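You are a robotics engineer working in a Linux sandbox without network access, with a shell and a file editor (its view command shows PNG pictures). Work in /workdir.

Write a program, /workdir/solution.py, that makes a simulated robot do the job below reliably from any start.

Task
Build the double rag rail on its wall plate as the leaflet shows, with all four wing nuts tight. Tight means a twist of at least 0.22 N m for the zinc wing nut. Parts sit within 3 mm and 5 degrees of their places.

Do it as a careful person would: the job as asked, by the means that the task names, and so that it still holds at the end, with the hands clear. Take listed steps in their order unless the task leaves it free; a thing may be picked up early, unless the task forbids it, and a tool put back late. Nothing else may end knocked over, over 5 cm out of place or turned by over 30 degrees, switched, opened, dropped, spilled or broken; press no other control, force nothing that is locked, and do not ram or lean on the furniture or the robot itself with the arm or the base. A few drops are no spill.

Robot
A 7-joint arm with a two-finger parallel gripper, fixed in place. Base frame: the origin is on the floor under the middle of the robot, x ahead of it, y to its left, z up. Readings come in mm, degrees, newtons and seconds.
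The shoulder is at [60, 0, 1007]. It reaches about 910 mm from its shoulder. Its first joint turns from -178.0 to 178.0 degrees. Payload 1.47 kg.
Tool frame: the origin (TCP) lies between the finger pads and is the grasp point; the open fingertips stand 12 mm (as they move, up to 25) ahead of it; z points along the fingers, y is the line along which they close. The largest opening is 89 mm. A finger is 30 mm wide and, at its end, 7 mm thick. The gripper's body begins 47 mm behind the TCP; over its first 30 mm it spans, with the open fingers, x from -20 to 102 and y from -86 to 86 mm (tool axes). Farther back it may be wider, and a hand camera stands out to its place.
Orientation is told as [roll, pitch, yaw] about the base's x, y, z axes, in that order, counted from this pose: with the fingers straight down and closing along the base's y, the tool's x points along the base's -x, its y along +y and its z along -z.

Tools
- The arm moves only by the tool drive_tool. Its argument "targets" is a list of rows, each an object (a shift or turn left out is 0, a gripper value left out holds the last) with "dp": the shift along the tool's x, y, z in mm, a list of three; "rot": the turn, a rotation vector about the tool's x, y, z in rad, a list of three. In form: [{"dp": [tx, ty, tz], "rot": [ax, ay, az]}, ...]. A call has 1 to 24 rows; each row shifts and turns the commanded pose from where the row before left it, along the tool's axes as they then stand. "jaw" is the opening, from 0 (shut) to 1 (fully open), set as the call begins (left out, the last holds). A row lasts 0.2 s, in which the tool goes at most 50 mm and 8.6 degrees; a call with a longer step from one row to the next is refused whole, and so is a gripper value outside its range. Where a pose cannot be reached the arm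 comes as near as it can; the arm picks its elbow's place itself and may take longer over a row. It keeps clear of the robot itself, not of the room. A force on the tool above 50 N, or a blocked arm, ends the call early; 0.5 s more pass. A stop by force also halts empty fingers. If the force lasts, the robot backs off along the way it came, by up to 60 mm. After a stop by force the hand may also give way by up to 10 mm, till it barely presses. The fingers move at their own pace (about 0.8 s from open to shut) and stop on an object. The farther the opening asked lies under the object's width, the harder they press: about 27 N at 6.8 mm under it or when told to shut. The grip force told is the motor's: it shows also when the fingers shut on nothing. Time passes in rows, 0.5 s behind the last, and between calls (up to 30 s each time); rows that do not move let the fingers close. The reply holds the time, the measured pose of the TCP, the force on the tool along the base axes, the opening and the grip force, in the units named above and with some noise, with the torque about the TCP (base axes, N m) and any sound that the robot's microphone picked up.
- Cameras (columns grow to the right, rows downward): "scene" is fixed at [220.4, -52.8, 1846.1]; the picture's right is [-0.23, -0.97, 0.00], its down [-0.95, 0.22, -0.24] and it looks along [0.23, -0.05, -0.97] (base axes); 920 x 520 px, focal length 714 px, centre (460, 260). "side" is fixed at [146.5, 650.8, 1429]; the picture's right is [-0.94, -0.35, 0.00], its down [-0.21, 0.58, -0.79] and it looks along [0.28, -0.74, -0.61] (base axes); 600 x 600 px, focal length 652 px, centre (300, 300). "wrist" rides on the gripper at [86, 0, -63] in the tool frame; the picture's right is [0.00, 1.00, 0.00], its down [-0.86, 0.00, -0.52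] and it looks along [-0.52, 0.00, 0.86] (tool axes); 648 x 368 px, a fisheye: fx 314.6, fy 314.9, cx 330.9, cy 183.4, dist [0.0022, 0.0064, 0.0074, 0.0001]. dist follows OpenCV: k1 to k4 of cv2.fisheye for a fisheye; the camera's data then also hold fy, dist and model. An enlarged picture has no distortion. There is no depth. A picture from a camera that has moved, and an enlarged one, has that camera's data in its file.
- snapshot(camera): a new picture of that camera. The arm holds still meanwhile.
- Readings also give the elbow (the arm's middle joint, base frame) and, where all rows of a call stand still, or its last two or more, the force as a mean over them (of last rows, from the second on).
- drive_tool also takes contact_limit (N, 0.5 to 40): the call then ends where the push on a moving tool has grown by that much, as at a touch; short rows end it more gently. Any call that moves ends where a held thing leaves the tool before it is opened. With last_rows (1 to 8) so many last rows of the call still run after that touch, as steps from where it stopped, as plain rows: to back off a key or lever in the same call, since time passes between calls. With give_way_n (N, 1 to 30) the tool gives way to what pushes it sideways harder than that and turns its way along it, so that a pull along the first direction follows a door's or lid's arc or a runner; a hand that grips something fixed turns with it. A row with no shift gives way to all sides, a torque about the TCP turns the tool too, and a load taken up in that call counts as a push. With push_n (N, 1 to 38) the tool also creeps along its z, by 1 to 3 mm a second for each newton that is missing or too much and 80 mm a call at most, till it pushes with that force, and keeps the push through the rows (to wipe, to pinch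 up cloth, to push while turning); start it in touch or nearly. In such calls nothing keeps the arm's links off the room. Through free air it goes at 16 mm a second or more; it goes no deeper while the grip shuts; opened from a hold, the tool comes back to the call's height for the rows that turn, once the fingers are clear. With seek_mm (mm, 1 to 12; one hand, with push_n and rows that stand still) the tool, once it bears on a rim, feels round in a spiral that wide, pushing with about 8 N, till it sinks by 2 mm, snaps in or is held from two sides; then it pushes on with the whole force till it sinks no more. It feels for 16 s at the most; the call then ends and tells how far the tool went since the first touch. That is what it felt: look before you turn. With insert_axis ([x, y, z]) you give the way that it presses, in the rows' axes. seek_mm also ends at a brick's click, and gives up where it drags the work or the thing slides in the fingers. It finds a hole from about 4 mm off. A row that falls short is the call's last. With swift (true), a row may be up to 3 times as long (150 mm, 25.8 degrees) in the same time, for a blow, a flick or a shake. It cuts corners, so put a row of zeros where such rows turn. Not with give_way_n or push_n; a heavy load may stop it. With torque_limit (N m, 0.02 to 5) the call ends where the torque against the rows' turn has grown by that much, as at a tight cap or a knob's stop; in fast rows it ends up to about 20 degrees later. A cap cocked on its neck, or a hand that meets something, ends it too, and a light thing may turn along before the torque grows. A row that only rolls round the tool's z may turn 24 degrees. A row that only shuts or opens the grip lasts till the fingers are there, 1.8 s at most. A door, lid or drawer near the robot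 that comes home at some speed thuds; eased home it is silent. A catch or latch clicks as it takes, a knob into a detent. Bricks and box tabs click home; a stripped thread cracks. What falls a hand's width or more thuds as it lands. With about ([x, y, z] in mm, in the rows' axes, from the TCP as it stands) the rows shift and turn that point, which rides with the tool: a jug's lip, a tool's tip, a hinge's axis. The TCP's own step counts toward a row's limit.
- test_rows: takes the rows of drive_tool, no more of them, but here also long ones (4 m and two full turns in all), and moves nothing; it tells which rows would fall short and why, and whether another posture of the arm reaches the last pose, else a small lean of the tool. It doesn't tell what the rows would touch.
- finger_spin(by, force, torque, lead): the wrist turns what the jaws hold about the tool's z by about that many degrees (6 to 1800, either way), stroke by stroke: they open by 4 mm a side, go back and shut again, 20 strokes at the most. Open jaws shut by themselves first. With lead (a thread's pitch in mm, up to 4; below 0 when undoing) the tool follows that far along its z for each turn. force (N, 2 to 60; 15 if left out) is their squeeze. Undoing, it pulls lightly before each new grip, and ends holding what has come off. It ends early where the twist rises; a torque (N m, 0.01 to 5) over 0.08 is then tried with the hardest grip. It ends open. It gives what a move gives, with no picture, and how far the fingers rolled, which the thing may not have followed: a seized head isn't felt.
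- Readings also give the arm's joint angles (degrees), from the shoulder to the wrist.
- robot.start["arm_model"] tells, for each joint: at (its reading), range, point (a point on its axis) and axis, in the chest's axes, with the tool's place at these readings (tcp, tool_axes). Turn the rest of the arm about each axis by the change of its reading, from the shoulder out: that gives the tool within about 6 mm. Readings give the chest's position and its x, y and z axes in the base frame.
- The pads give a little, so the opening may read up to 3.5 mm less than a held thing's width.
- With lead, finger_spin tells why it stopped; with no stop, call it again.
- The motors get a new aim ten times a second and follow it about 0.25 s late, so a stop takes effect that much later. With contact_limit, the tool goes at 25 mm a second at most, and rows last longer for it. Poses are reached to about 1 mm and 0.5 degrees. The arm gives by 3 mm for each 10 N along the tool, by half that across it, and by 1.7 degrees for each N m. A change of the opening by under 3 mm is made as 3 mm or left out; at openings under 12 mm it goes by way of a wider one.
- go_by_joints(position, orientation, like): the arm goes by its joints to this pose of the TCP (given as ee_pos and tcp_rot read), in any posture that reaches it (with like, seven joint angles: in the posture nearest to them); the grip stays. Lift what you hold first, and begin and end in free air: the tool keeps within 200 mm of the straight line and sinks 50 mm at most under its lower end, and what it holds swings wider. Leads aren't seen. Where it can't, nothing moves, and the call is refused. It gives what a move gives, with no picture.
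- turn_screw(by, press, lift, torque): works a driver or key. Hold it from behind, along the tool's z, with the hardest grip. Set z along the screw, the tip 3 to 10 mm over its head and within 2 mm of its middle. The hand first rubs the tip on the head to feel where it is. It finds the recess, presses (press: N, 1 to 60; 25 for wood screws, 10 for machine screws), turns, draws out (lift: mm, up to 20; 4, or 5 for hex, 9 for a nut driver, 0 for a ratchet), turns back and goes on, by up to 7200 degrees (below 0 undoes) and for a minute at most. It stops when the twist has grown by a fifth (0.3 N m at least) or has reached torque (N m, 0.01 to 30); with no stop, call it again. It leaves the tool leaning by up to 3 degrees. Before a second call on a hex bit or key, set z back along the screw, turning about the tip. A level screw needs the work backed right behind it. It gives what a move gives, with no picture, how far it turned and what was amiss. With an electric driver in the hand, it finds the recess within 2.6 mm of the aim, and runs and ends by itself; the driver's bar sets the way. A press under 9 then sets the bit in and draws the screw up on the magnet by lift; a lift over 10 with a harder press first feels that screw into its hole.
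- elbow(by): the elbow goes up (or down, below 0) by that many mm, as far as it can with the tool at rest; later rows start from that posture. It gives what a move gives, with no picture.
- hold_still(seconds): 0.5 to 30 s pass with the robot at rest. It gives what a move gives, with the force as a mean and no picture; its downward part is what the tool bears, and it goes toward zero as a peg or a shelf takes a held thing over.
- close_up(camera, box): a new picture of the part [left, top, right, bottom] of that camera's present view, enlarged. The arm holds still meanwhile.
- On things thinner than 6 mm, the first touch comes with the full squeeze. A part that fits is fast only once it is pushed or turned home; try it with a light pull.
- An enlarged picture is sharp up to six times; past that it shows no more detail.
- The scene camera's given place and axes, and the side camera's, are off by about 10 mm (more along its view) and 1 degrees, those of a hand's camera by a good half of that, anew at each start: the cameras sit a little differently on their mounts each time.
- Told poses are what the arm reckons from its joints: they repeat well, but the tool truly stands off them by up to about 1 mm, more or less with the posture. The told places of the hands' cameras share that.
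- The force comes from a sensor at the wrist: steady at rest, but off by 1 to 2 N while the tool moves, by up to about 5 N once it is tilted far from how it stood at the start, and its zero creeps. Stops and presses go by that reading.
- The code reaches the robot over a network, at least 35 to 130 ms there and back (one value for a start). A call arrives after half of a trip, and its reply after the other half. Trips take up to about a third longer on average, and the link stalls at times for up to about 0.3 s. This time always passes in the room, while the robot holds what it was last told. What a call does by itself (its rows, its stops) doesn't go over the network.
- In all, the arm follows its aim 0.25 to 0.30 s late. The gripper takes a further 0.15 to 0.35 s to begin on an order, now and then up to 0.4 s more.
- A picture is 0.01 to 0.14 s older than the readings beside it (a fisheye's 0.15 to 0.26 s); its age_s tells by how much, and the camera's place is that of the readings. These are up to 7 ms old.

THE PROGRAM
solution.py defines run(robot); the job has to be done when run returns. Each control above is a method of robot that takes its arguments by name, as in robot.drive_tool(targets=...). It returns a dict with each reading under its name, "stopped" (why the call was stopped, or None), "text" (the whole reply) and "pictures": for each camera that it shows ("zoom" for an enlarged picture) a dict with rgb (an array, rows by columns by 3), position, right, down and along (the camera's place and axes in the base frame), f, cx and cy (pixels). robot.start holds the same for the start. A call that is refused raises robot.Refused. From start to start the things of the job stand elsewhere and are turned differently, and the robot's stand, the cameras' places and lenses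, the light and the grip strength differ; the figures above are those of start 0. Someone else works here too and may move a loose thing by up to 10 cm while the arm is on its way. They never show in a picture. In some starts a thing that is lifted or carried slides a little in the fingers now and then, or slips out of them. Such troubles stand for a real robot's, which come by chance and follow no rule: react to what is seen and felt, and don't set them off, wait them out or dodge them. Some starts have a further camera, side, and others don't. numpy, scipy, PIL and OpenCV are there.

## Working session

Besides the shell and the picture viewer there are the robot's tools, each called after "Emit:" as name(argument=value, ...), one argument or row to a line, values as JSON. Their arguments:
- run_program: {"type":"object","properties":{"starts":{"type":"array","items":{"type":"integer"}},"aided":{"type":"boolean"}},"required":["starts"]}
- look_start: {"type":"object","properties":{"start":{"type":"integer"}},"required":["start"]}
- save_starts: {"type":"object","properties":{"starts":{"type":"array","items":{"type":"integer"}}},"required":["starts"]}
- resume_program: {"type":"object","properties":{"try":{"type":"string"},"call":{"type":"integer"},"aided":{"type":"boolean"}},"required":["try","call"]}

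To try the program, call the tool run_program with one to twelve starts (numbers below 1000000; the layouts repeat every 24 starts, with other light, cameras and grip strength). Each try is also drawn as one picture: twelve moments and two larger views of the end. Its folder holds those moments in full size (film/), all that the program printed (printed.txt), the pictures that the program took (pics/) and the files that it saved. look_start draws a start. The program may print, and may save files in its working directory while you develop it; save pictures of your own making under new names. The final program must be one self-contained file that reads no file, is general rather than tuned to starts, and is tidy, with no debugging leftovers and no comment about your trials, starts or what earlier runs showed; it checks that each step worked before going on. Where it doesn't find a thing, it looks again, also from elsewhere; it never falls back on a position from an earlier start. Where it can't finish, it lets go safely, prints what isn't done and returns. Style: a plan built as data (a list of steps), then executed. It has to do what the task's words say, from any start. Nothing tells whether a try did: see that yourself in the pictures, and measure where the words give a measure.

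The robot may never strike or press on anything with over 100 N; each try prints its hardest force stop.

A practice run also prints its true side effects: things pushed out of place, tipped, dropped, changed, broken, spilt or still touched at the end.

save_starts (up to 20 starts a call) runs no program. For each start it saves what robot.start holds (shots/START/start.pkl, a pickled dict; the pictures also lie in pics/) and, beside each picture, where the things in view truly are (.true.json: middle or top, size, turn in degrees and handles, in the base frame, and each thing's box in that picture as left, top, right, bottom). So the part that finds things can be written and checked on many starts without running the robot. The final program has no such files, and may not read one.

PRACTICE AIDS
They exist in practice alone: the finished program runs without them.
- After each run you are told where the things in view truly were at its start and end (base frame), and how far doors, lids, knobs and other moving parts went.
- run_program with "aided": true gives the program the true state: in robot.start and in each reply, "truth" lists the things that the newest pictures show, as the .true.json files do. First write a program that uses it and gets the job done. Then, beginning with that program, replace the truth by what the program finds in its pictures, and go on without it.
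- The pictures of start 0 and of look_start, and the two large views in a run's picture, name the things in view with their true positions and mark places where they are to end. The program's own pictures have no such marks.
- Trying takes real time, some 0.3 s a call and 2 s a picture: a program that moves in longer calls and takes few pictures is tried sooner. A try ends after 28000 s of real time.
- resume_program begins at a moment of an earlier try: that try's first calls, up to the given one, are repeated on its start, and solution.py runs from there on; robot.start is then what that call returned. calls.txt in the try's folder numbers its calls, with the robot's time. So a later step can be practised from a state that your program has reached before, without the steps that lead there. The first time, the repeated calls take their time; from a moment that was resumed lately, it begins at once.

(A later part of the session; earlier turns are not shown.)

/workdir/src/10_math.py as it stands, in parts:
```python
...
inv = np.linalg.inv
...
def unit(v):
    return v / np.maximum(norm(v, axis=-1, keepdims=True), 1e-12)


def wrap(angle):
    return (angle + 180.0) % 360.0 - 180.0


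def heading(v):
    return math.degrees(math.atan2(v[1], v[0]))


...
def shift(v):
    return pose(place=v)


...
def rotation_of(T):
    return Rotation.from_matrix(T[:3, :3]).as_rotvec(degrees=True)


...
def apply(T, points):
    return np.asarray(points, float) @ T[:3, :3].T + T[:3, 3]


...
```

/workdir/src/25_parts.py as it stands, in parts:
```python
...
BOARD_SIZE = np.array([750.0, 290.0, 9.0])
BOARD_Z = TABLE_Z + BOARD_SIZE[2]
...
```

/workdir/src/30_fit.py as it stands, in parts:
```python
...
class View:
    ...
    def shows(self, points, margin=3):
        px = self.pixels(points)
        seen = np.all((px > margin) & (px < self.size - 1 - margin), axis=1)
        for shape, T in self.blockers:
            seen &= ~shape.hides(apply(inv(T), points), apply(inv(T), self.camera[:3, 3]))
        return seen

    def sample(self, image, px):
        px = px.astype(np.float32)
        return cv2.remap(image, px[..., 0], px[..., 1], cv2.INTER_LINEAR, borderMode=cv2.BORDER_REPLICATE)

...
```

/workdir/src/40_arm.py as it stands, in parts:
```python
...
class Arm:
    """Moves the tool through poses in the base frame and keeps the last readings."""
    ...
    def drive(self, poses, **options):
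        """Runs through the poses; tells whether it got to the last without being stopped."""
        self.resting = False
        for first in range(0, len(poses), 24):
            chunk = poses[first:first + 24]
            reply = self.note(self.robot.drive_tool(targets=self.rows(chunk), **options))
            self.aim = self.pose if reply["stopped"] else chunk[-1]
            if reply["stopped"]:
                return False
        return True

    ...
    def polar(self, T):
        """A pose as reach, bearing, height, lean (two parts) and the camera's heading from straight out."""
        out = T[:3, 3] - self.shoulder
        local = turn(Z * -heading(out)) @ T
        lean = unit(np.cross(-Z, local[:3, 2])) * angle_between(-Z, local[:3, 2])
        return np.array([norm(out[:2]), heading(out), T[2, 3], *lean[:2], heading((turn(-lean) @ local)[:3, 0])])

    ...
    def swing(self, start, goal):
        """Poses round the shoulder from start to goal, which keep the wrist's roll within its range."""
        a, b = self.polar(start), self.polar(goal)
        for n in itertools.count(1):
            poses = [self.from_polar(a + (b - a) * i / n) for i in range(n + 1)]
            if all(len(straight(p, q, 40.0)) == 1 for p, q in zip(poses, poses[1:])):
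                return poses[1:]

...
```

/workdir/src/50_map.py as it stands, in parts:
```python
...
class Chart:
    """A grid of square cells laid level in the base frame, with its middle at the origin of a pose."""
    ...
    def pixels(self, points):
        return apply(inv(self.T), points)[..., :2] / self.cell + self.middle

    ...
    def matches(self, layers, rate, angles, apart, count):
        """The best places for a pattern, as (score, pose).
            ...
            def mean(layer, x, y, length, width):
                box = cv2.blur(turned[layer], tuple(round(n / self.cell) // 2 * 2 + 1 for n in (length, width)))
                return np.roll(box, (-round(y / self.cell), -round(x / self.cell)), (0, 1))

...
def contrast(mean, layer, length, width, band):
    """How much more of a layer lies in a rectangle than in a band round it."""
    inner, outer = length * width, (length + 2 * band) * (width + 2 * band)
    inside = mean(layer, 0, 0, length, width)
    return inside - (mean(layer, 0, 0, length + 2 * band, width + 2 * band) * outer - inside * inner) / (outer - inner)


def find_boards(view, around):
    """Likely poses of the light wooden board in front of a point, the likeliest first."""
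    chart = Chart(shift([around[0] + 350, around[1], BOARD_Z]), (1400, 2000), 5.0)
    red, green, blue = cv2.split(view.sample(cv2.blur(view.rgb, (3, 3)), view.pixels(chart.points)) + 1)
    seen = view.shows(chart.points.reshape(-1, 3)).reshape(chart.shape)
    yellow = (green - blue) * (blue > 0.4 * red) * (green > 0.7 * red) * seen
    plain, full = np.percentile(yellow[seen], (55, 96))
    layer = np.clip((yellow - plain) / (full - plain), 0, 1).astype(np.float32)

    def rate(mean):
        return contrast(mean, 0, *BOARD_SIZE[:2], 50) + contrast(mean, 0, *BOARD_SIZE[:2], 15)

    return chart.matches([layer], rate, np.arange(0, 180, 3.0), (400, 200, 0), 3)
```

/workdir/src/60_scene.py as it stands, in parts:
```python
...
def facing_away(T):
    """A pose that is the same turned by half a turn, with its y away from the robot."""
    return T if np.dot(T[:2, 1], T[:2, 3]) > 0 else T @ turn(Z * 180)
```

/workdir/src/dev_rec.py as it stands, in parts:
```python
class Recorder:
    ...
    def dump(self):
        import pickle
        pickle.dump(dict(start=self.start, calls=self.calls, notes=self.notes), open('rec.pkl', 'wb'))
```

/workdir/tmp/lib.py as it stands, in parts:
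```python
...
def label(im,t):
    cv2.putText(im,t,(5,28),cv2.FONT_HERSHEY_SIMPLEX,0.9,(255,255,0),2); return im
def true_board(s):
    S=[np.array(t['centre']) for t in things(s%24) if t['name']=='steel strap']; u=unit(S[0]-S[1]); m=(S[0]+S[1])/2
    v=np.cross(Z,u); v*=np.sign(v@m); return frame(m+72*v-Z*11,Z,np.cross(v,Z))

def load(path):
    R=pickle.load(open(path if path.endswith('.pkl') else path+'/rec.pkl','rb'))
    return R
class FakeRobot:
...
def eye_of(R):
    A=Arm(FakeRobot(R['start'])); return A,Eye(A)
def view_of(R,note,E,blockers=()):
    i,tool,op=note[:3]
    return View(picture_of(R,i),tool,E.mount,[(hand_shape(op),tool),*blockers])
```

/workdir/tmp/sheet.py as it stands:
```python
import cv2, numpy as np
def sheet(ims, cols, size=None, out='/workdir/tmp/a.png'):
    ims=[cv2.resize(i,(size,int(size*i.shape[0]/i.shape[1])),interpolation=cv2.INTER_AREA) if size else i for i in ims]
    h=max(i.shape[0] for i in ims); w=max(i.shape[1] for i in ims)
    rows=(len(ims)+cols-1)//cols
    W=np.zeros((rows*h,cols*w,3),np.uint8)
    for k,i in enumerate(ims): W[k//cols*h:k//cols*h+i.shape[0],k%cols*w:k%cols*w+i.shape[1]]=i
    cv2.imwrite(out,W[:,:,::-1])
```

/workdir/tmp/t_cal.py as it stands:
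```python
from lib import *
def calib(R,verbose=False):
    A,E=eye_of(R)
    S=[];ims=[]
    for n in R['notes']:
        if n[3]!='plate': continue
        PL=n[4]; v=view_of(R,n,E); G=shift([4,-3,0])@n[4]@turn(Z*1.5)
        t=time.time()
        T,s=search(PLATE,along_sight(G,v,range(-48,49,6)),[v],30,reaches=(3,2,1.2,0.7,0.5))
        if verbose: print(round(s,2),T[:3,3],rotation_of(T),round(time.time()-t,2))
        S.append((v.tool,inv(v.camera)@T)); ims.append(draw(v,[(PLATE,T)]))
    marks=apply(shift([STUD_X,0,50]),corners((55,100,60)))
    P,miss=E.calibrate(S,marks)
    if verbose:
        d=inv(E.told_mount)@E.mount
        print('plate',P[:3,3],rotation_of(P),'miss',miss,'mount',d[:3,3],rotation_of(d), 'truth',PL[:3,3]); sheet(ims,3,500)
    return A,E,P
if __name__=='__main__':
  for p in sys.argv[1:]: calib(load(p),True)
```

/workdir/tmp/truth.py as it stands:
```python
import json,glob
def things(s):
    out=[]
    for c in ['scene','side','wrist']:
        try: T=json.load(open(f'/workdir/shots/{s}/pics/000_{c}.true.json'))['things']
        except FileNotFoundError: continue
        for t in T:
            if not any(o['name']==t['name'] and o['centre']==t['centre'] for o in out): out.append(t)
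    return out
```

View /workdir/tmp/a.png

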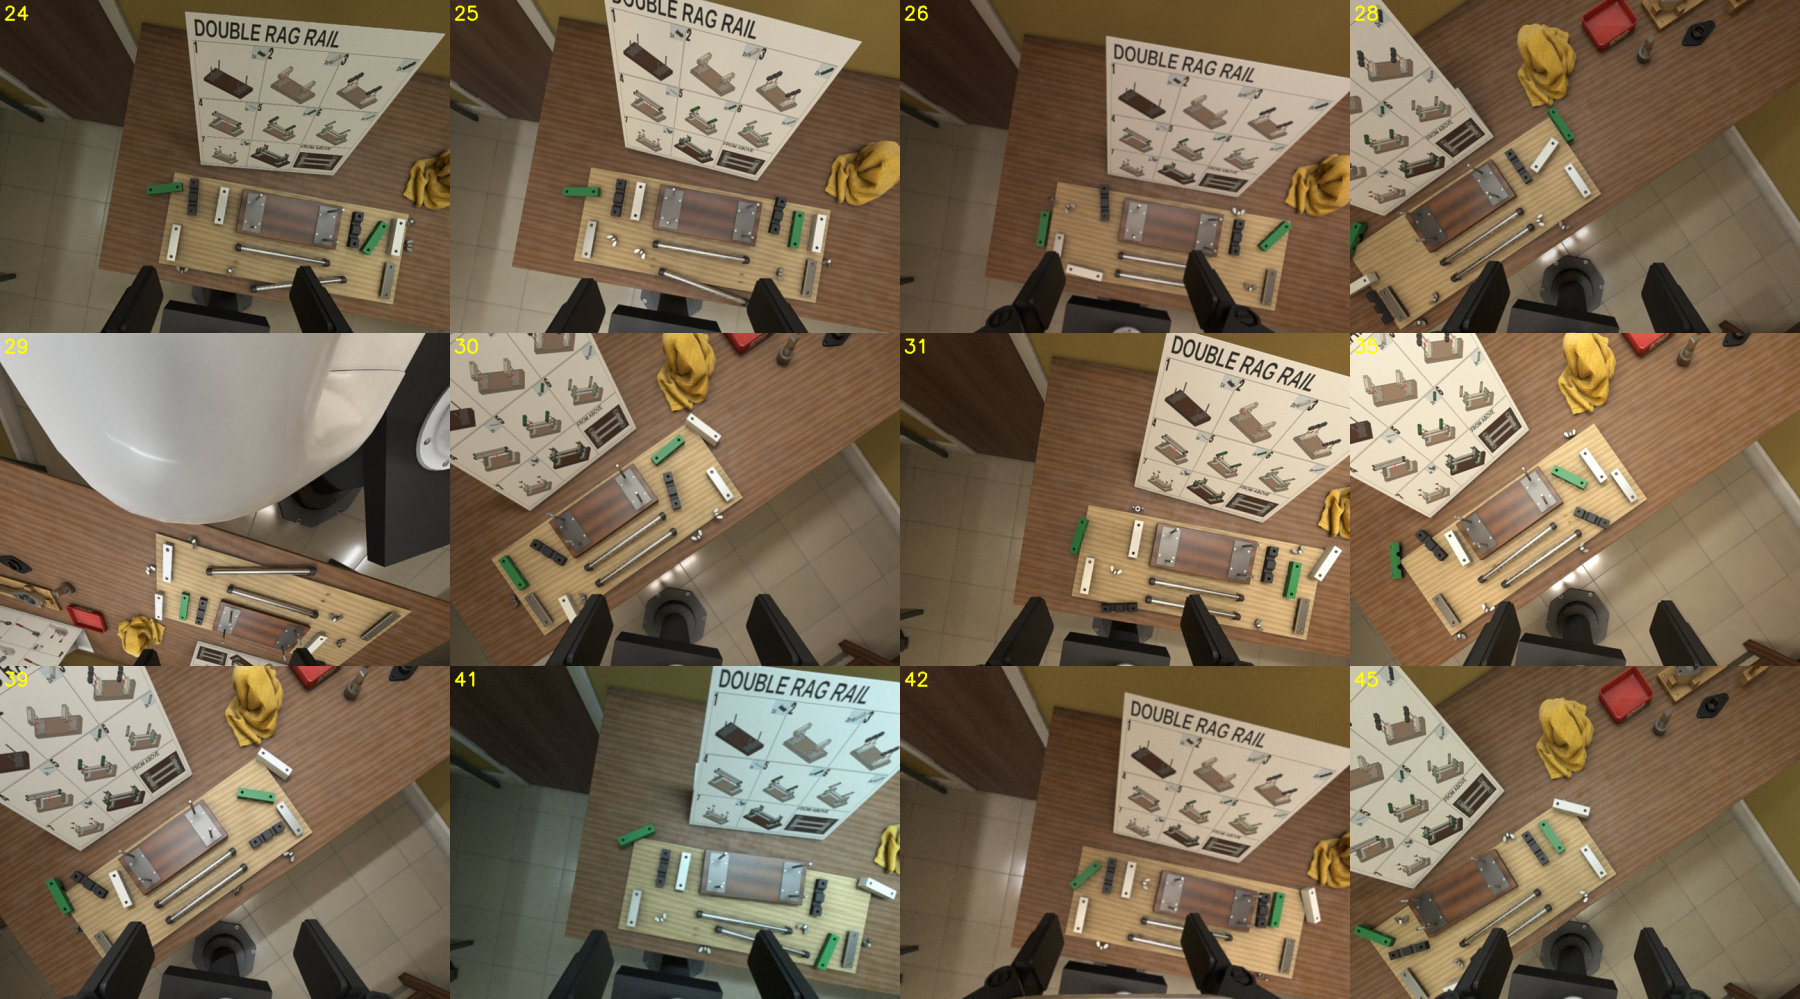

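```bash
cd /workdir/tmp; python3 -c "
from lib import *
R=load('../runs/008_start29')
for c in R['calls'][:2]: print(c[2]['text'][:1200]); print(c[2]['stopped'], c[2].keys()); print()
for s in range(24):
    st=pickle.load(open(f'/workdir/shots/{s}/start.pkl','rb')); A=Arm(FakeRobot(st)); print(s,A.polar(A.pose).round(),st['joint angles'])
"
```

```text
t: 2.6
ee_pos: [460.8, 6.2, 1108.6]
tcp_rot: [-8.4, -5.2, 60.7]
contact_force: [-0.2, 0.6, -0.1]
ft_torque: [-0.09, -0.02, -0.02]
gripper_width: 88.8
grip_force: 0.0
joint angles: [144.8, -98.0, -19.8, 109.2, -86.4, 155.0, -175.3]
elbow: [312.9, -156.8, 1015.0]
out of reach, approached as far as the arm can: row 9 (row 9: joint 7 at its end (1 is at the shoulder); short by 5.0 mm and 7.0 degrees)
joints allow a turn about the tool's z of: [360.0, 0.0]
chest position: [-0.2, 0.1, 1006.9]
chest axes: [[1.0, 0.0001, 0.0], [-0.0001, 1.0, 0.0], [0.0, 0.0, 1.0]]
None dict_keys(['stopped', 'text', 't', 'ee_pos', 'tcp_rot', 'contact_force', 'ft_torque', 'gripper_width', 'grip_force', 'joint angles', 'elbow', 'out of reach, approached as far as the arm can', "joints allow a turn about the tool's z of", 'chest position', 'chest axes', 'truth', 'pictures'])

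t: 3.4
ee_pos: [460.7, 6.2, 1108.6]
tcp_rot: [-8.5, -5.0, 60.6]
contact_force: [0.0, 0.3, -0.2]
ft_torque: [-0.04, 0.0, 0.0]
gripper_width: 88.8
grip_force: 0.0
joint angles: [144.7, -97.9, -19.9, 109.1, -86.4, 155.0, -175.2]
elbow: [313.0, -156.9, 1016.0]
out of reach, approached as far as the arm can: row 1 (row 1: joint 7 at its end (1 is at the shoulder); short by 6.0 mm and 8.0 degrees)
joints allow a turn about the tool's z of: [360.0, 0.0]
chest position: [-0.2, 0.0, 1006.9]
chest axes: [[1.0, 0.0, 0.0], [0.0, 1.0, 0.0], [0.0, 0.0, 1.0]]
None dict_keys(['stopped', 'text', 't', 'ee_pos', 'tcp_rot', 'contact_force', 'ft_torque', 'gripper_width', 'grip_force', 'joint angles', 'elbow', 'out of reach, approached as far as the arm can', "joints allow a turn about the tool's z of", 'chest position', 'chest axes', 'truth', 'pictures'])

0 [ 403.  -70. 1047.   -0.    0. -110.] [-70.7, -14.8, 0.2, 119.1, 0.0, 75.7, 109.6]
1 [ 373.  -48. 1029.    0.    0. -132.] [-48.9, -20.5, 0.4, 127.2, 0.2, 73.4, 131.3]
2 [ 488.   43. 1075.    0.   -0.  137.] [41.3, 1.9, 1.8, 96.9, -0.1, 81.2, -136.8]
3 [ 344.  -56. 1000.    0.    0. -124.] [-56.6, -25.6, 0.2, 136.1, 0.1, 69.6, 123.5]
4 [ 390.   56. 1092.    0.   -0.  124.] [55.3, -16.9, 0.7, 113.7, 0.2, 83.2, -124.0]
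5 [ 404.   -9. 1096.   -0.   -0. -171.] [-96.9, -43.5, 58.1, 108.0, 36.1, 97.0, 137.6]
6 [ 362.   30. 1077.    0.   -0.  150.] [61.8, -25.5, -25.0, 120.8, -10.6, 82.7, -139.7]
7 [ 389.   28. 1053.    0.   -0.  152.] [72.0, -22.7, -36.7, 120.3, -13.6, 78.6, -139.8]
8 [ 399.  -60. 1031.    0.   -0. -120.] [-59.8, -15.4, -0.2, 122.4, 0.0, 73.0, 120.0]
9 [ 410.   56. 1098.    0.   -0.  124.] [54.5, -13.0, 1.1, 109.2, 0.3, 83.9, -124.4]
10 [ 469.   89. 1085.    0.   -0.   91.] [88.5, -1.8, 0.2, 99.7, 0.0, 82.0, -91.3]
11 [ 442.   80. 1074.    0.   -0.  100.] [79.1, -7.2, 0.5, 107.2, 0.1, 80.0, -100.4]
12 [ 331.   29. 1024.   -0.   -0.  151.] [60.1, -32.4, -24.7, 134.4, -13.4, 75.9, -137.9]
13 [ 354.  -21. 1045.    0.   -0. -159.] [-91.5, -45.8, 49.7, 125.3, 33.2, 88.6, 126.9]
14 [ 335.   22. 1033.   -0.   -0.  159.] [64.8, -35.1, -33.3, 131.9, -18.9, 79.1, -140.0]
15 [ 487.   41. 1049.    0.   -0.  139.] [39.0, 1.5, 2.0, 101.7, -0.1, 76.8, -139.0]
16 [ 354.   26. 1033.    0.   -0.  154.] [63.0, -28.9, -30.0, 129.3, -14.4, 76.6, -140.4]
17 [ 405.  -17. 1001.    0.   -0. -163.] [-42.8, -15.0, 23.6, 125.5, 6.4, 68.2, 157.6]
18 [ 381.  -55. 1096.    0.    0. -125.] [-54.3, -18.6, -0.9, 114.5, -0.2, 84.1, 125.1]
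19 [460.   2. 995.  -0.   0. 178.] [101.2, -46.4, -75.6, 112.0, -44.8, 84.9, -143.1]
20 [ 468.  -50. 1004.    0.    0. -130.] [-48.2, -1.6, -1.5, 112.6, 0.0, 69.1, 130.2]
21 [ 309.   29. 1093.    0.   -0.  151.] [53.5, -34.5, -16.8, 125.7, -9.4, 87.7, -140.1]
22 [ 334.    1. 1100.    0.   -0.  179.] [75.2, -49.4, -44.4, 118.6, -32.6, 99.5, -143.4]
23 [ 488.   54. 1054.    0.   -0.  126.] [51.8, 1.6, 1.9, 100.7, -0.1, 77.7, -126.2]
```

```bash
cd /workdir; python3 - <<'EOF'
s=open('src/50_map.py').read()
i=s.index("def find_boards")
s=s[:i]+'''def hues(rgb):
    """Colours as green over red, blue over green, and brightness, all in logarithms."""
    red, green, blue = np.moveaxis(np.log(rgb + 3.0), -1, 0)
    return np.stack([green - red, blue - green, green], -1)


def likeness(hue, model, tolerance):
    return np.exp(-0.5 * np.sum(((hue - model) / tolerance) ** 2, -1)).astype(np.float32)


def find_board(view, around):
    """The likeliest pose of the board before a point: a patch of its size in a light colour of its own."""
    chart = Chart(shift([around[0] + 350, around[1], BOARD_Z]), (1200, 1800), 8.0)
    hue = hues(view.sample(cv2.blur(view.rgb, (5, 5)), view.pixels(chart.points)))
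    seen = view.shows(chart.points.reshape(-1, 3)).reshape(chart.shape)
    tolerance = np.array([0.05, 0.08, 0.45])
    cv2.setRNGSeed(0)
    _, _, shades = cv2.kmeans((hue[seen] / tolerance).astype(np.float32), 14, None,
                              (cv2.TERM_CRITERIA_MAX_ITER, 20, 0), 2, cv2.KMEANS_PP_CENTERS)
    length, width = BOARD_SIZE[:2]

    def rate(mean):
        sides = [mean(0, 0, side * (width + 40) / 2, length, 40) for side in (-1, 1)]
        ends = [mean(0, side * (length + 60) / 2, 0, 60, width) for side in (-1, 1)]
        return contrast(mean, 0, length, width, 16) + mean(0, 0, 0, length, width) - np.max(sides + ends, 0)

    layers = [likeness(hue, shade * tolerance, tolerance) * seen for shade in shades
              if shade[2] * tolerance[2] > np.median(hue[seen][:, 2]) - 0.2]
    return max((chart.matches([layer], rate, np.arange(0, 180, 3.0), (0, 0, 0), 1)[0] for layer in layers),
               key=lambda found: found[0])


'''
open('src/50_map.py','w').write(s)
s=open('src/40_arm.py').read()
s=s.replace('''        a, b = self.polar(start), self.polar(goal)
''','''        a, b = self.polar(start), self.polar(goal)
        roll = self.reply["joint angles"][6]
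        a[5] = wrap(a[5] + roll) - roll
''')
s=s.replace('''            self.aim = self.pose if reply["stopped"] else chunk[-1]
            if reply["stopped"]:
                return False
''','''            if reply["stopped"] or "out of reach" in reply["text"]:
                self.aim = self.pose
                return False
            self.aim = chunk[-1]
''')
open('src/40_arm.py','w').write(s)
EOF
cd tmp; cat >> lib.py <<'EOF'
def start_no(p): return int(p.rstrip('/').split('start')[-1])
EOF
cat > t_b3.py <<'EOF'
from lib import *
for p in sorted(glob.glob('../runs/00[78]_*')):
    R=load(p); A,E=eye_of(R); v=view_of(R,R['notes'][0],E); t=time.time()
    s,B=find_board(v,A.shoulder); B=facing_away(B); d=inv(true_board(start_no(p)))@B
    print(p[-7:],round(s,2),d[:2,3].round(),round(heading(d[:3,0])),round(time.time()-t,1))
EOF
python3 t_b3.py; python3 -c "
from lib import *
R=load('../runs/008_start29'); A=Arm(FakeRobot(R['start'])); print(A.polar(A.pose),R['start']['joint angles'])"
```

```text
start10 0.66 [ 498. -405.] -45 1.0
_start3 1.12 [-635. -139.] 99 0.9
start24 1.05 [-728.  -92.] 99 0.8
start25 0.99 [-644.  -92.] 102 0.9
start26 0.92 [-662.  -74.] 96 0.8
start28 0.79 [2. 3.] 0 0.9
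start29 0.89 [ 356. -323.] 3 0.7
start30 0.65 [ 553. -450.] -144 0.9
start31 0.9 [-716. -129.] 89 1.0
start35 0.7 [ 19. -12.] 0 0.9
start39 0.67 [ 497. -439.] -126 1.0
start41 1.03 [-382.  177.] 91 1.0
start42 1.02 [-136. -360.] 10 0.8
start45 0.74 [-28. 472.] 57 0.9
[ 420.3    -3.31 1080.3     0.11   -0.09 -176.59] [83.1, -38.8, -62.0, 108.3, -33.6, 91.8, -154.1]
```

```bash
cd /workdir/tmp; cat > t_b4.py <<'EOF'
from lib import *
ims=[]
for p in sorted(glob.glob('../runs/00[78]_*')):
    R=load(p); A,E=eye_of(R); view=view_of(R,R['notes'][0],E); around=A.shoulder
    chart = Chart(shift([around[0] + 350, around[1], BOARD_Z]), (1200, 1800), 8.0)
    hue = hues(view.sample(cv2.blur(view.rgb, (5, 5)), view.pixels(chart.points)))
    seen = view.shows(chart.points.reshape(-1, 3)).reshape(chart.shape)
    q=apply(inv(true_board(start_no(p))),chart.points)
    inb=(abs(q[...,0])<360)&(abs(q[...,1])<135)&seen; tab=(abs(q[...,0])<460)&(abs(q[...,0])>390)&(abs(q[...,1])<150)&seen
    lf=(abs(q[...,0])<100)&(q[...,1]>300)&(q[...,1]<400)&seen; fl=(abs(q[...,0])<500)&(abs(q[...,0])>300)&(q[...,1]<-230)&seen
    b=np.median(hue[inb],0)
    print(p[-7:],b,'table',np.median(hue[tab],0)-b,'leaf',np.median(hue[lf],0)-b,'floor',np.median(hue[fl],0)-b)
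    ims.append(np.clip((hue-b)*[600,300,100]+128,0,255).astype(np.uint8)*seen[...,None].astype(np.uint8))
sheet(ims,7,250)
EOF
python3 t_b4.py 2>/dev/null
```

```text
start10 [-0.17 -0.31  4.99] table [-0.09  0.06 -0.37] leaf [0.1  0.18 0.22] floor [ 0.07  0.12 -0.21]
_start3 [-0.24 -0.35  4.7 ] table [-0.13 -0.04 -0.39] leaf [0.12 0.2  0.4 ] floor [0.08 0.12 0.08]
start24 [-0.13 -0.32  4.76] table [-0.13 -0.02 -0.34] leaf [0.09 0.18 0.31] floor [ 0.04  0.09 -0.31]
start25 [-0.16 -0.29  4.84] table [-0.13 -0.03 -0.35] leaf [0.11 0.17 0.43] floor [0.09 0.13 0.18]
start26 [-0.21 -0.32  4.74] table [-0.14 -0.04 -0.39] leaf [0.11 0.21 0.38] floor [0.12 0.21 0.07]
start28 [-0.18 -0.33  4.84] table [-0.08  0.05 -0.32] leaf [0.1  0.19 0.23] floor [ 0.06  0.11 -0.17]
start29 [-0.15 -0.28  4.96] table [-0.1   0.02 -0.36] leaf [0.1  0.17 0.01] floor [0.15 0.27 0.23]
start30 [-0.16 -0.31  4.87] table [-0.15 -0.04 -0.52] leaf [0.09 0.18 0.25] floor [ 0.04  0.1  -0.2 ]
start31 [-0.19 -0.33  4.96] table [-0.13 -0.03 -0.39] leaf [0.11 0.19 0.34] floor [ 0.05  0.11 -0.38]
start35 [-0.17 -0.31  5.13] table [-0.12 -0.03 -0.37] leaf [0.11 0.19 0.26] floor [ 0.03  0.07 -0.29]
start39 [-0.12 -0.24  4.98] table [-0.12 -0.02 -0.36] leaf [0.09 0.17 0.2 ] floor [ 0.05  0.09 -0.24]
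start41 [ 0.04 -0.2   5.04] table [-0.12 -0.02 -0.43] leaf [0.1  0.19 0.26] floor [ 0.06  0.11 -0.85]
start42 [-0.19 -0.31  4.85] table [-0.13 -0.02 -0.34] leaf [0.1  0.17 0.35] floor [0.13 0.24 0.17]
start45 [-0.13 -0.32  4.95] table [-0.1   0.04 -0.29] leaf [0.1  0.19 0.26] floor [ 0.05  0.09 -0.13]
```

View /workdir/tmp/a.png

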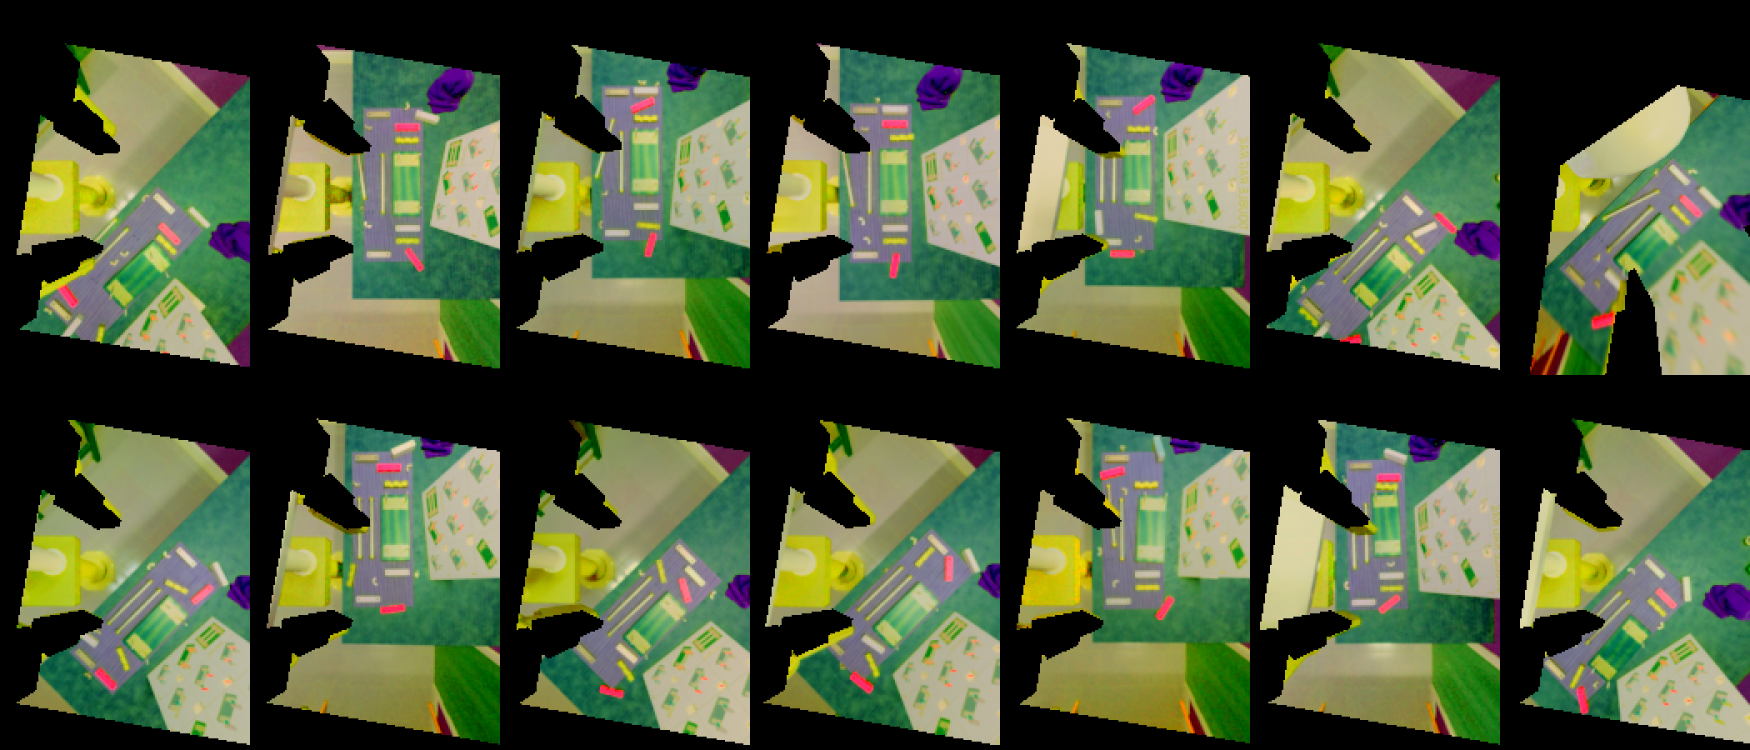

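```bash
cd /workdir; python3 - <<'EOF'
s=open('src/50_map.py').read()
i=s.index("def find_board")
s=s[:i]+'''TABLE_HUE = np.array([-0.12, 0.0, -0.37])     # measured from the board's, as are all hues below
WOOD_TOLERANCE = np.array([0.045, 0.08, 0.4])


def find_board(view, around):
    """The likeliest pose of the board before a point: a light patch of its size in the darker table top."""
    chart = Chart(shift([around[0] + 350, around[1], BOARD_Z]), (1200, 1800), 8.0)
    hue = hues(view.sample(cv2.blur(view.rgb, (5, 5)), view.pixels(chart.points)))
    seen = view.shows(chart.points.reshape(-1, 3)).reshape(chart.shape)
    cv2.setRNGSeed(0)
    _, _, shades = cv2.kmeans((hue[seen] / WOOD_TOLERANCE).astype(np.float32), 20, None,
                              (cv2.TERM_CRITERIA_MAX_ITER, 20, 0), 2, cv2.KMEANS_PP_CENTERS)
    length, width = BOARD_SIZE[:2]

    def rate(mean):
        light = np.maximum(contrast(mean, 0, length, width, 16) + contrast(mean, 0, length, width, 48), 0)
        dark = np.maximum(-contrast(mean, 1, length, width, 16) - contrast(mean, 1, length, width, 48), 0)
        return np.sqrt(light * dark) + light / 4

    found = []
    for shade in shades * WOOD_TOLERANCE:
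        layers = [likeness(hue, shade + offset, WOOD_TOLERANCE) * seen for offset in (0, TABLE_HUE)]
        found += chart.matches(layers, rate, np.arange(0, 180, 3.0), (0, 0, 0), 1)
    return max(found, key=lambda match: match[0])


'''
open('src/50_map.py','w').write(s)
EOF
cd tmp; python3 t_b3.py
```

```text
start10 0.75 [21. 11.] 0 2.9
_start3 1.19 [-11.  -1.] 0 2.9
start24 0.99 [-0. -4.] 0 2.9
start25 1.06 [  4. -12.] 0 3.2
start26 0.98 [-6. 14.] 0 3.2
start28 0.88 [2. 3.] 0 3.2
start29 0.8 [2. 2.] 0 3.0
start30 0.86 [10.  3.] 0 3.0
start31 0.99 [-15.   2.] 2 3.1
start35 1.01 [ 19. -12.] 0 3.1
start39 0.91 [5. 8.] 0 3.3
start41 0.94 [ 4. -1.] 1 3.1
start42 0.98 [-1. 12.] 1 3.1
start45 0.86 [1. 2.] 0 3.0
```

```bash
cd /workdir; cat >> src/50_map.py <<'EOF'
def mosaic(chart, views):
    """The chart's colours, each cell from the view that looks most steeply on it, and which cells are seen."""
    points = chart.points.reshape(-1, 3)
    steepness = np.array([unit(view.camera[:3, 3] - points)[:, 2] * view.shows(points) for view in views])
    colours = np.array([view.sample(view.rgb, view.pixels(chart.points)).reshape(-1, 3) for view in views])
    rgb = colours[steepness.argmax(0), np.arange(len(points))]
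    return rgb.reshape(*chart.shape, 3), steepness.max(0).reshape(chart.shape) > 0


EOF
cd tmp; cat > t_m.py <<'EOF'
from t_cal import *
ims=[]
for p in sorted(glob.glob('../runs/008_*')):
    R=load(p)
    if len(R['notes'])<5: continue
    A,E,P=calib(R); d=inv(E.told_mount)@E.mount
    PL=[n[4] for n in R['notes'] if n[3]=='plate'][0]
    print(p[-2:],'mount',d[:3,3],rotation_of(d),'plate err',P[:3,3]-PL[:3,3],rotation_of(P@inv(PL)))
    V=[view_of(R,n,E) for n in R['notes'] if n[3]=='survey']
    ch=Chart(true_board(start_no(p))@shift([0,30,5]),(1160,520),1.0); t=time.time()
    rgb,seen=mosaic(ch,V); ims.append(label(np.clip(rgb*seen[...,None]*1.2,0,255).astype(np.uint8)[::-1].copy(),p[-2:]))
print(time.time()-t)
sheet(ims,2,900)
EOF
python3 t_m.py
```

```text
24 mount [-0.13 -1.88 -4.3 ] [ 0.2   0.23 -0.08] plate err [-0.   -0.06 -0.08] [-0.04 -0.03 -0.05]
25 mount [-1.52 -4.01  8.12] [ 0.87  0.36 -0.01] plate err [-0.12  0.09  0.46] [ 0.03 -0.    0.07]
26 mount [  2.03   6.15 -11.86] [-0.15 -0.37  0.28] plate err [ 0.05 -0.13 -0.03] [-0.03 -0.1   0.19]
28 mount [-0.89  2.52  1.39] [ 0.49  0.27 -0.47] plate err [1.   0.59 0.04] [ 0.08 -0.04 -0.21]
30 mount [-2.88  2.36  3.08] [-0.02 -0.05 -0.08] plate err [-0.31  0.25 -0.25] [ 0.02 -0.07 -0.02]
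31 mount [ 6.3   0.32 -3.07] [-0.16  0.    0.81] plate err [-0.27  0.12  0.45] [ 0.   -0.1   0.52]
35 mount [-5.88 -2.86 -1.63] [ 0.06 -0.47  0.47] plate err [-0.44 -0.45  0.43] [ 0.13 -0.02 -0.36]
39 mount [1.69 7.97 6.65] [0.37 0.3  0.61] plate err [ 0.63 -0.11  0.51] [ 0.07 -0.19  0.07]
42 mount [  0.2    8.94 -15.72] [-0.17  0.69  0.  ] plate err [ 0.42  0.36 -0.57] [ 0.03 -0.02  0.17]
45 mount [ 0.11 -2.02 -8.65] [-0.05  0.85 -0.12] plate err [-0.3  -0.13 -0.04] [ 0.01 -0.03  0.24]
2.2988505363464355
```

View /workdir/tmp/a.png

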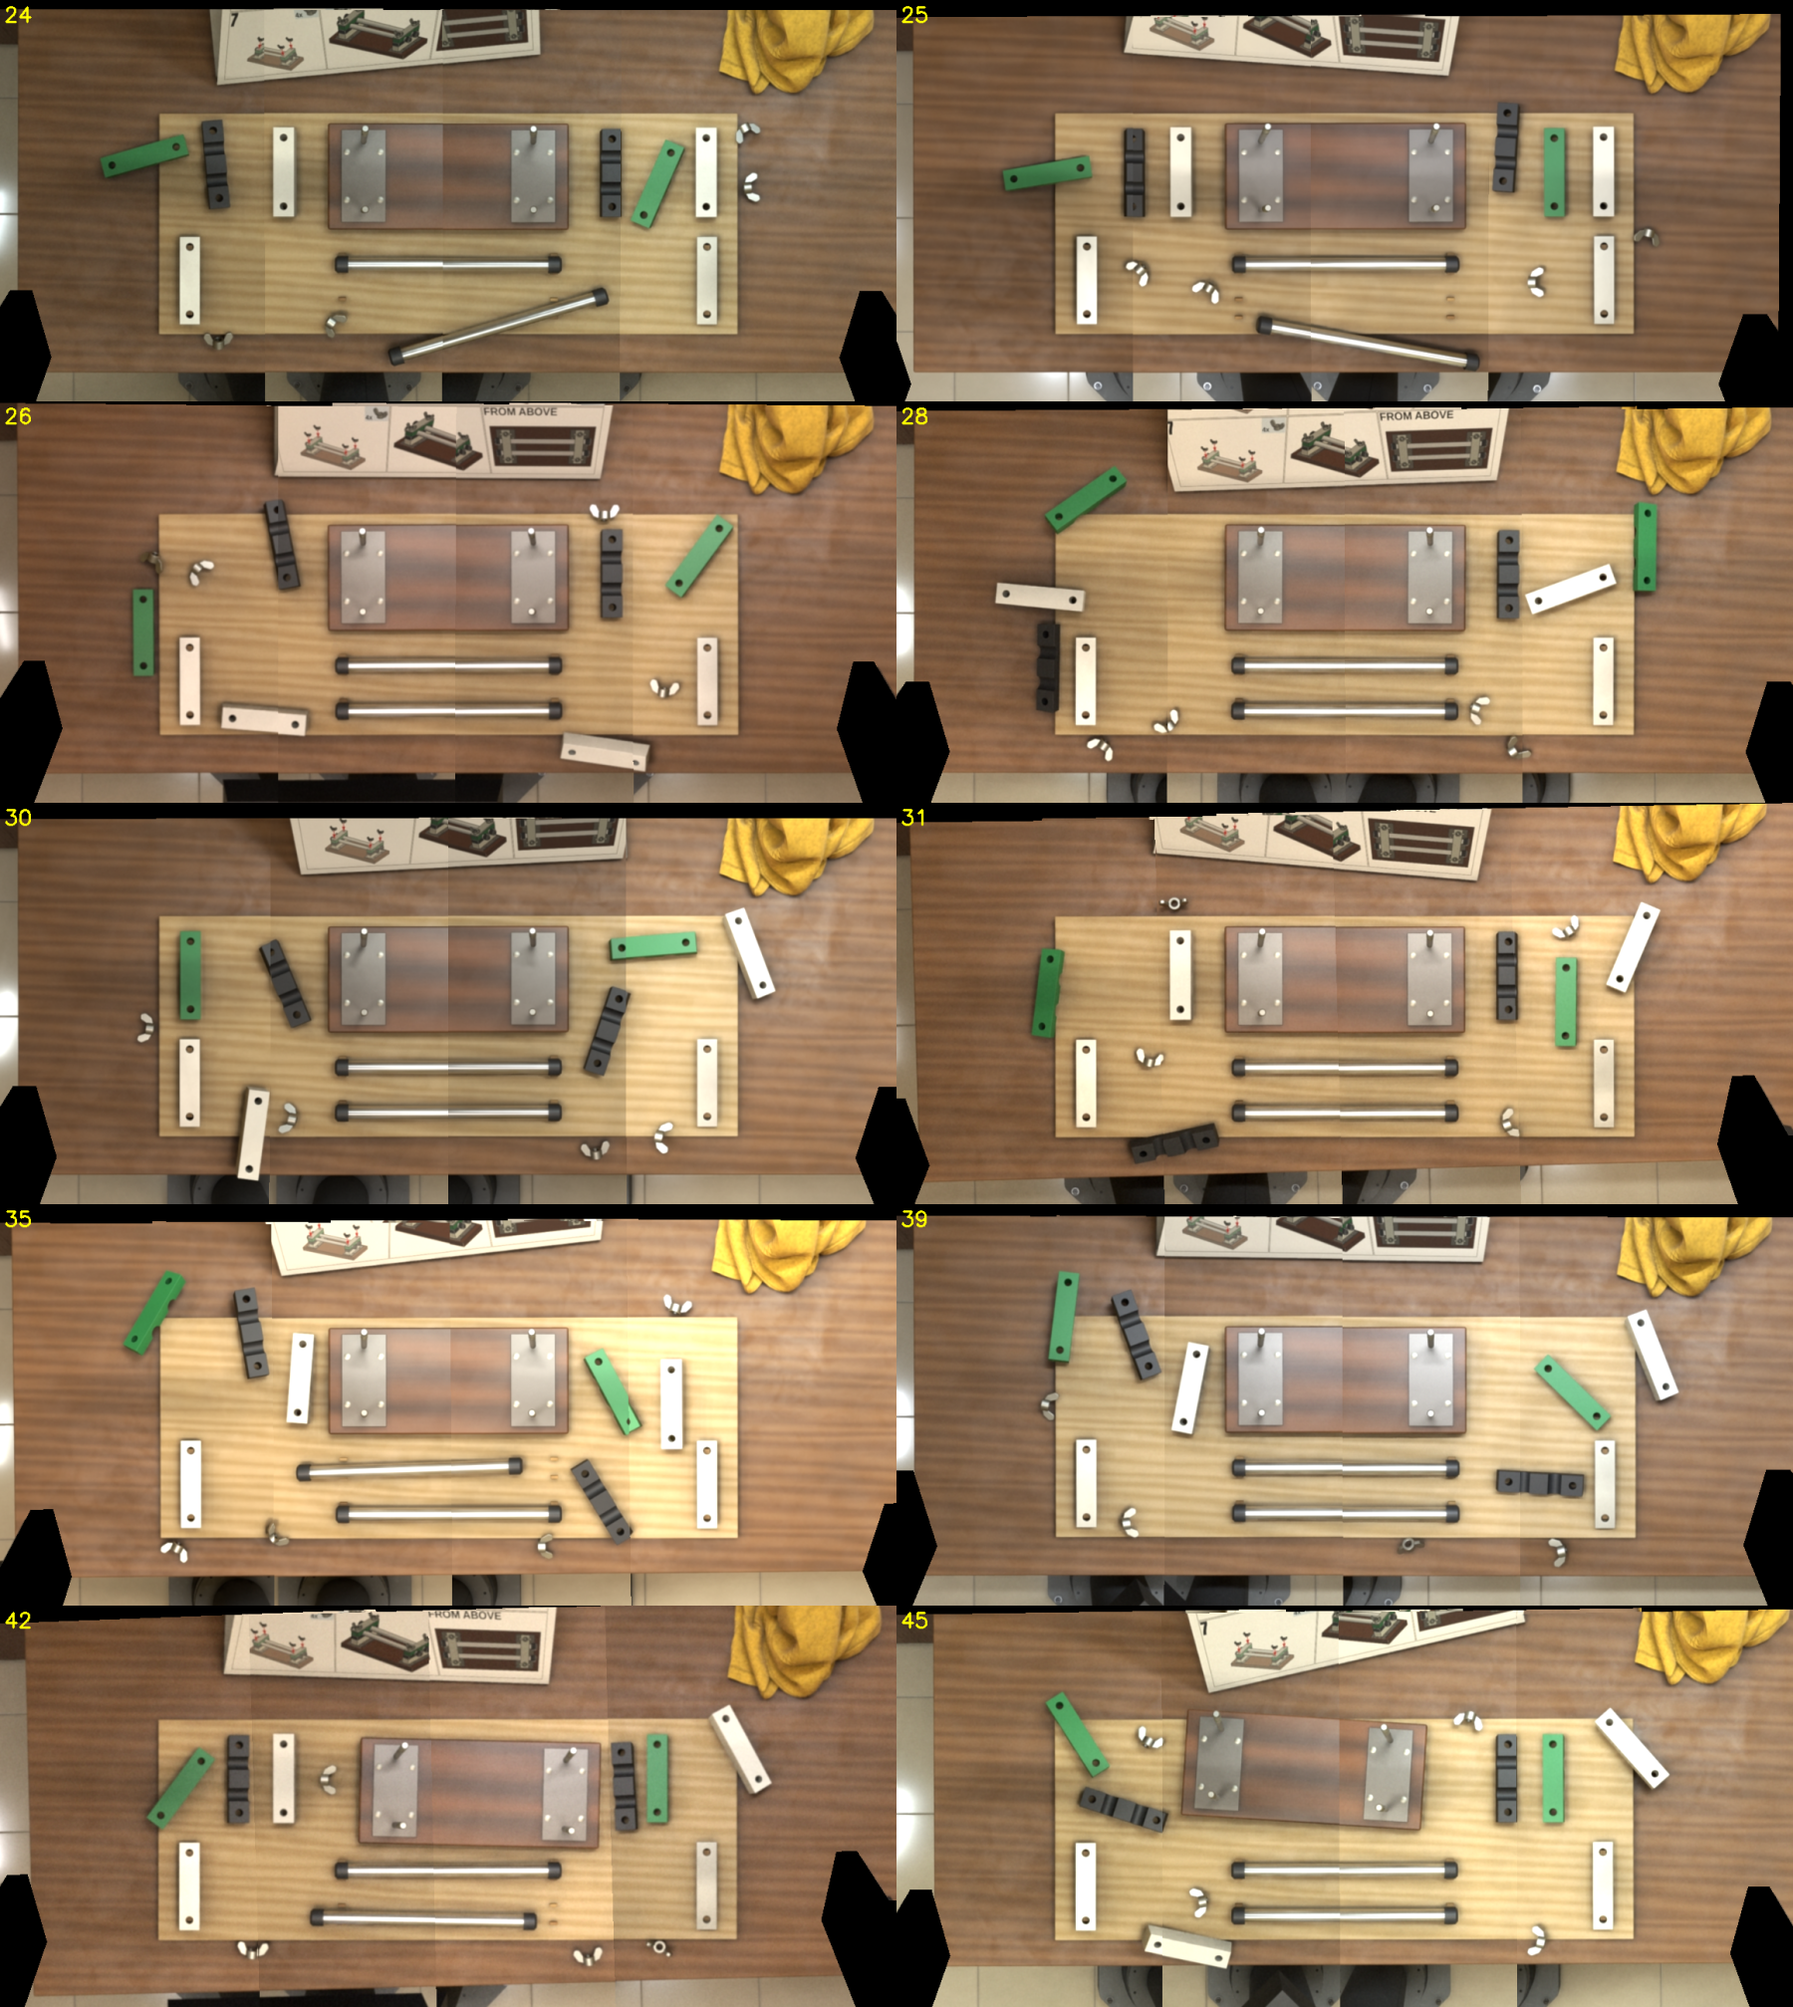

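```bash
cd /workdir/tmp; cat > t_m2.py <<'EOF'
from t_cal import *
out={}
for p in sorted(glob.glob('../runs/00[78]_*')):
    R=load(p)
    if len(R['notes'])<5: continue
    A,E,P=calib(R)
    V=[view_of(R,n,E) for n in R['notes'] if n[3]=='survey']
    ch=Chart(true_board(start_no(p))@shift([0,30,5]),(1160,520),1.5)
    rgb,seen=mosaic(ch,V); out[start_no(p)]=(rgb,seen,E.mount,P)
pickle.dump(out,open('mos.pkl','wb'))
EOF
python3 t_m2.py; cat > t_m3.py <<'EOF'
from lib import *
out=pickle.load(open('mos.pkl','rb')); ims=[]
for s in (3,26,28,35,39):
    rgb,seen,_,_=out[s]; ch=Chart(shift([0,30,5]),(1160,520),1.5); q=ch.points
    hue=hues(rgb); b=np.median(hue[(abs(q[...,0])<360)&(abs(q[...,1])<135)],0); h=hue-b
    ims+=[np.repeat(np.clip(h[::-1,:,i:i+1]*g+100,0,255).astype(np.uint8),3,2) for i,g in enumerate((500,400,100))]
sheet(ims,3,660)
EOF
python3 t_m3.py
```

```text
(no output)
```

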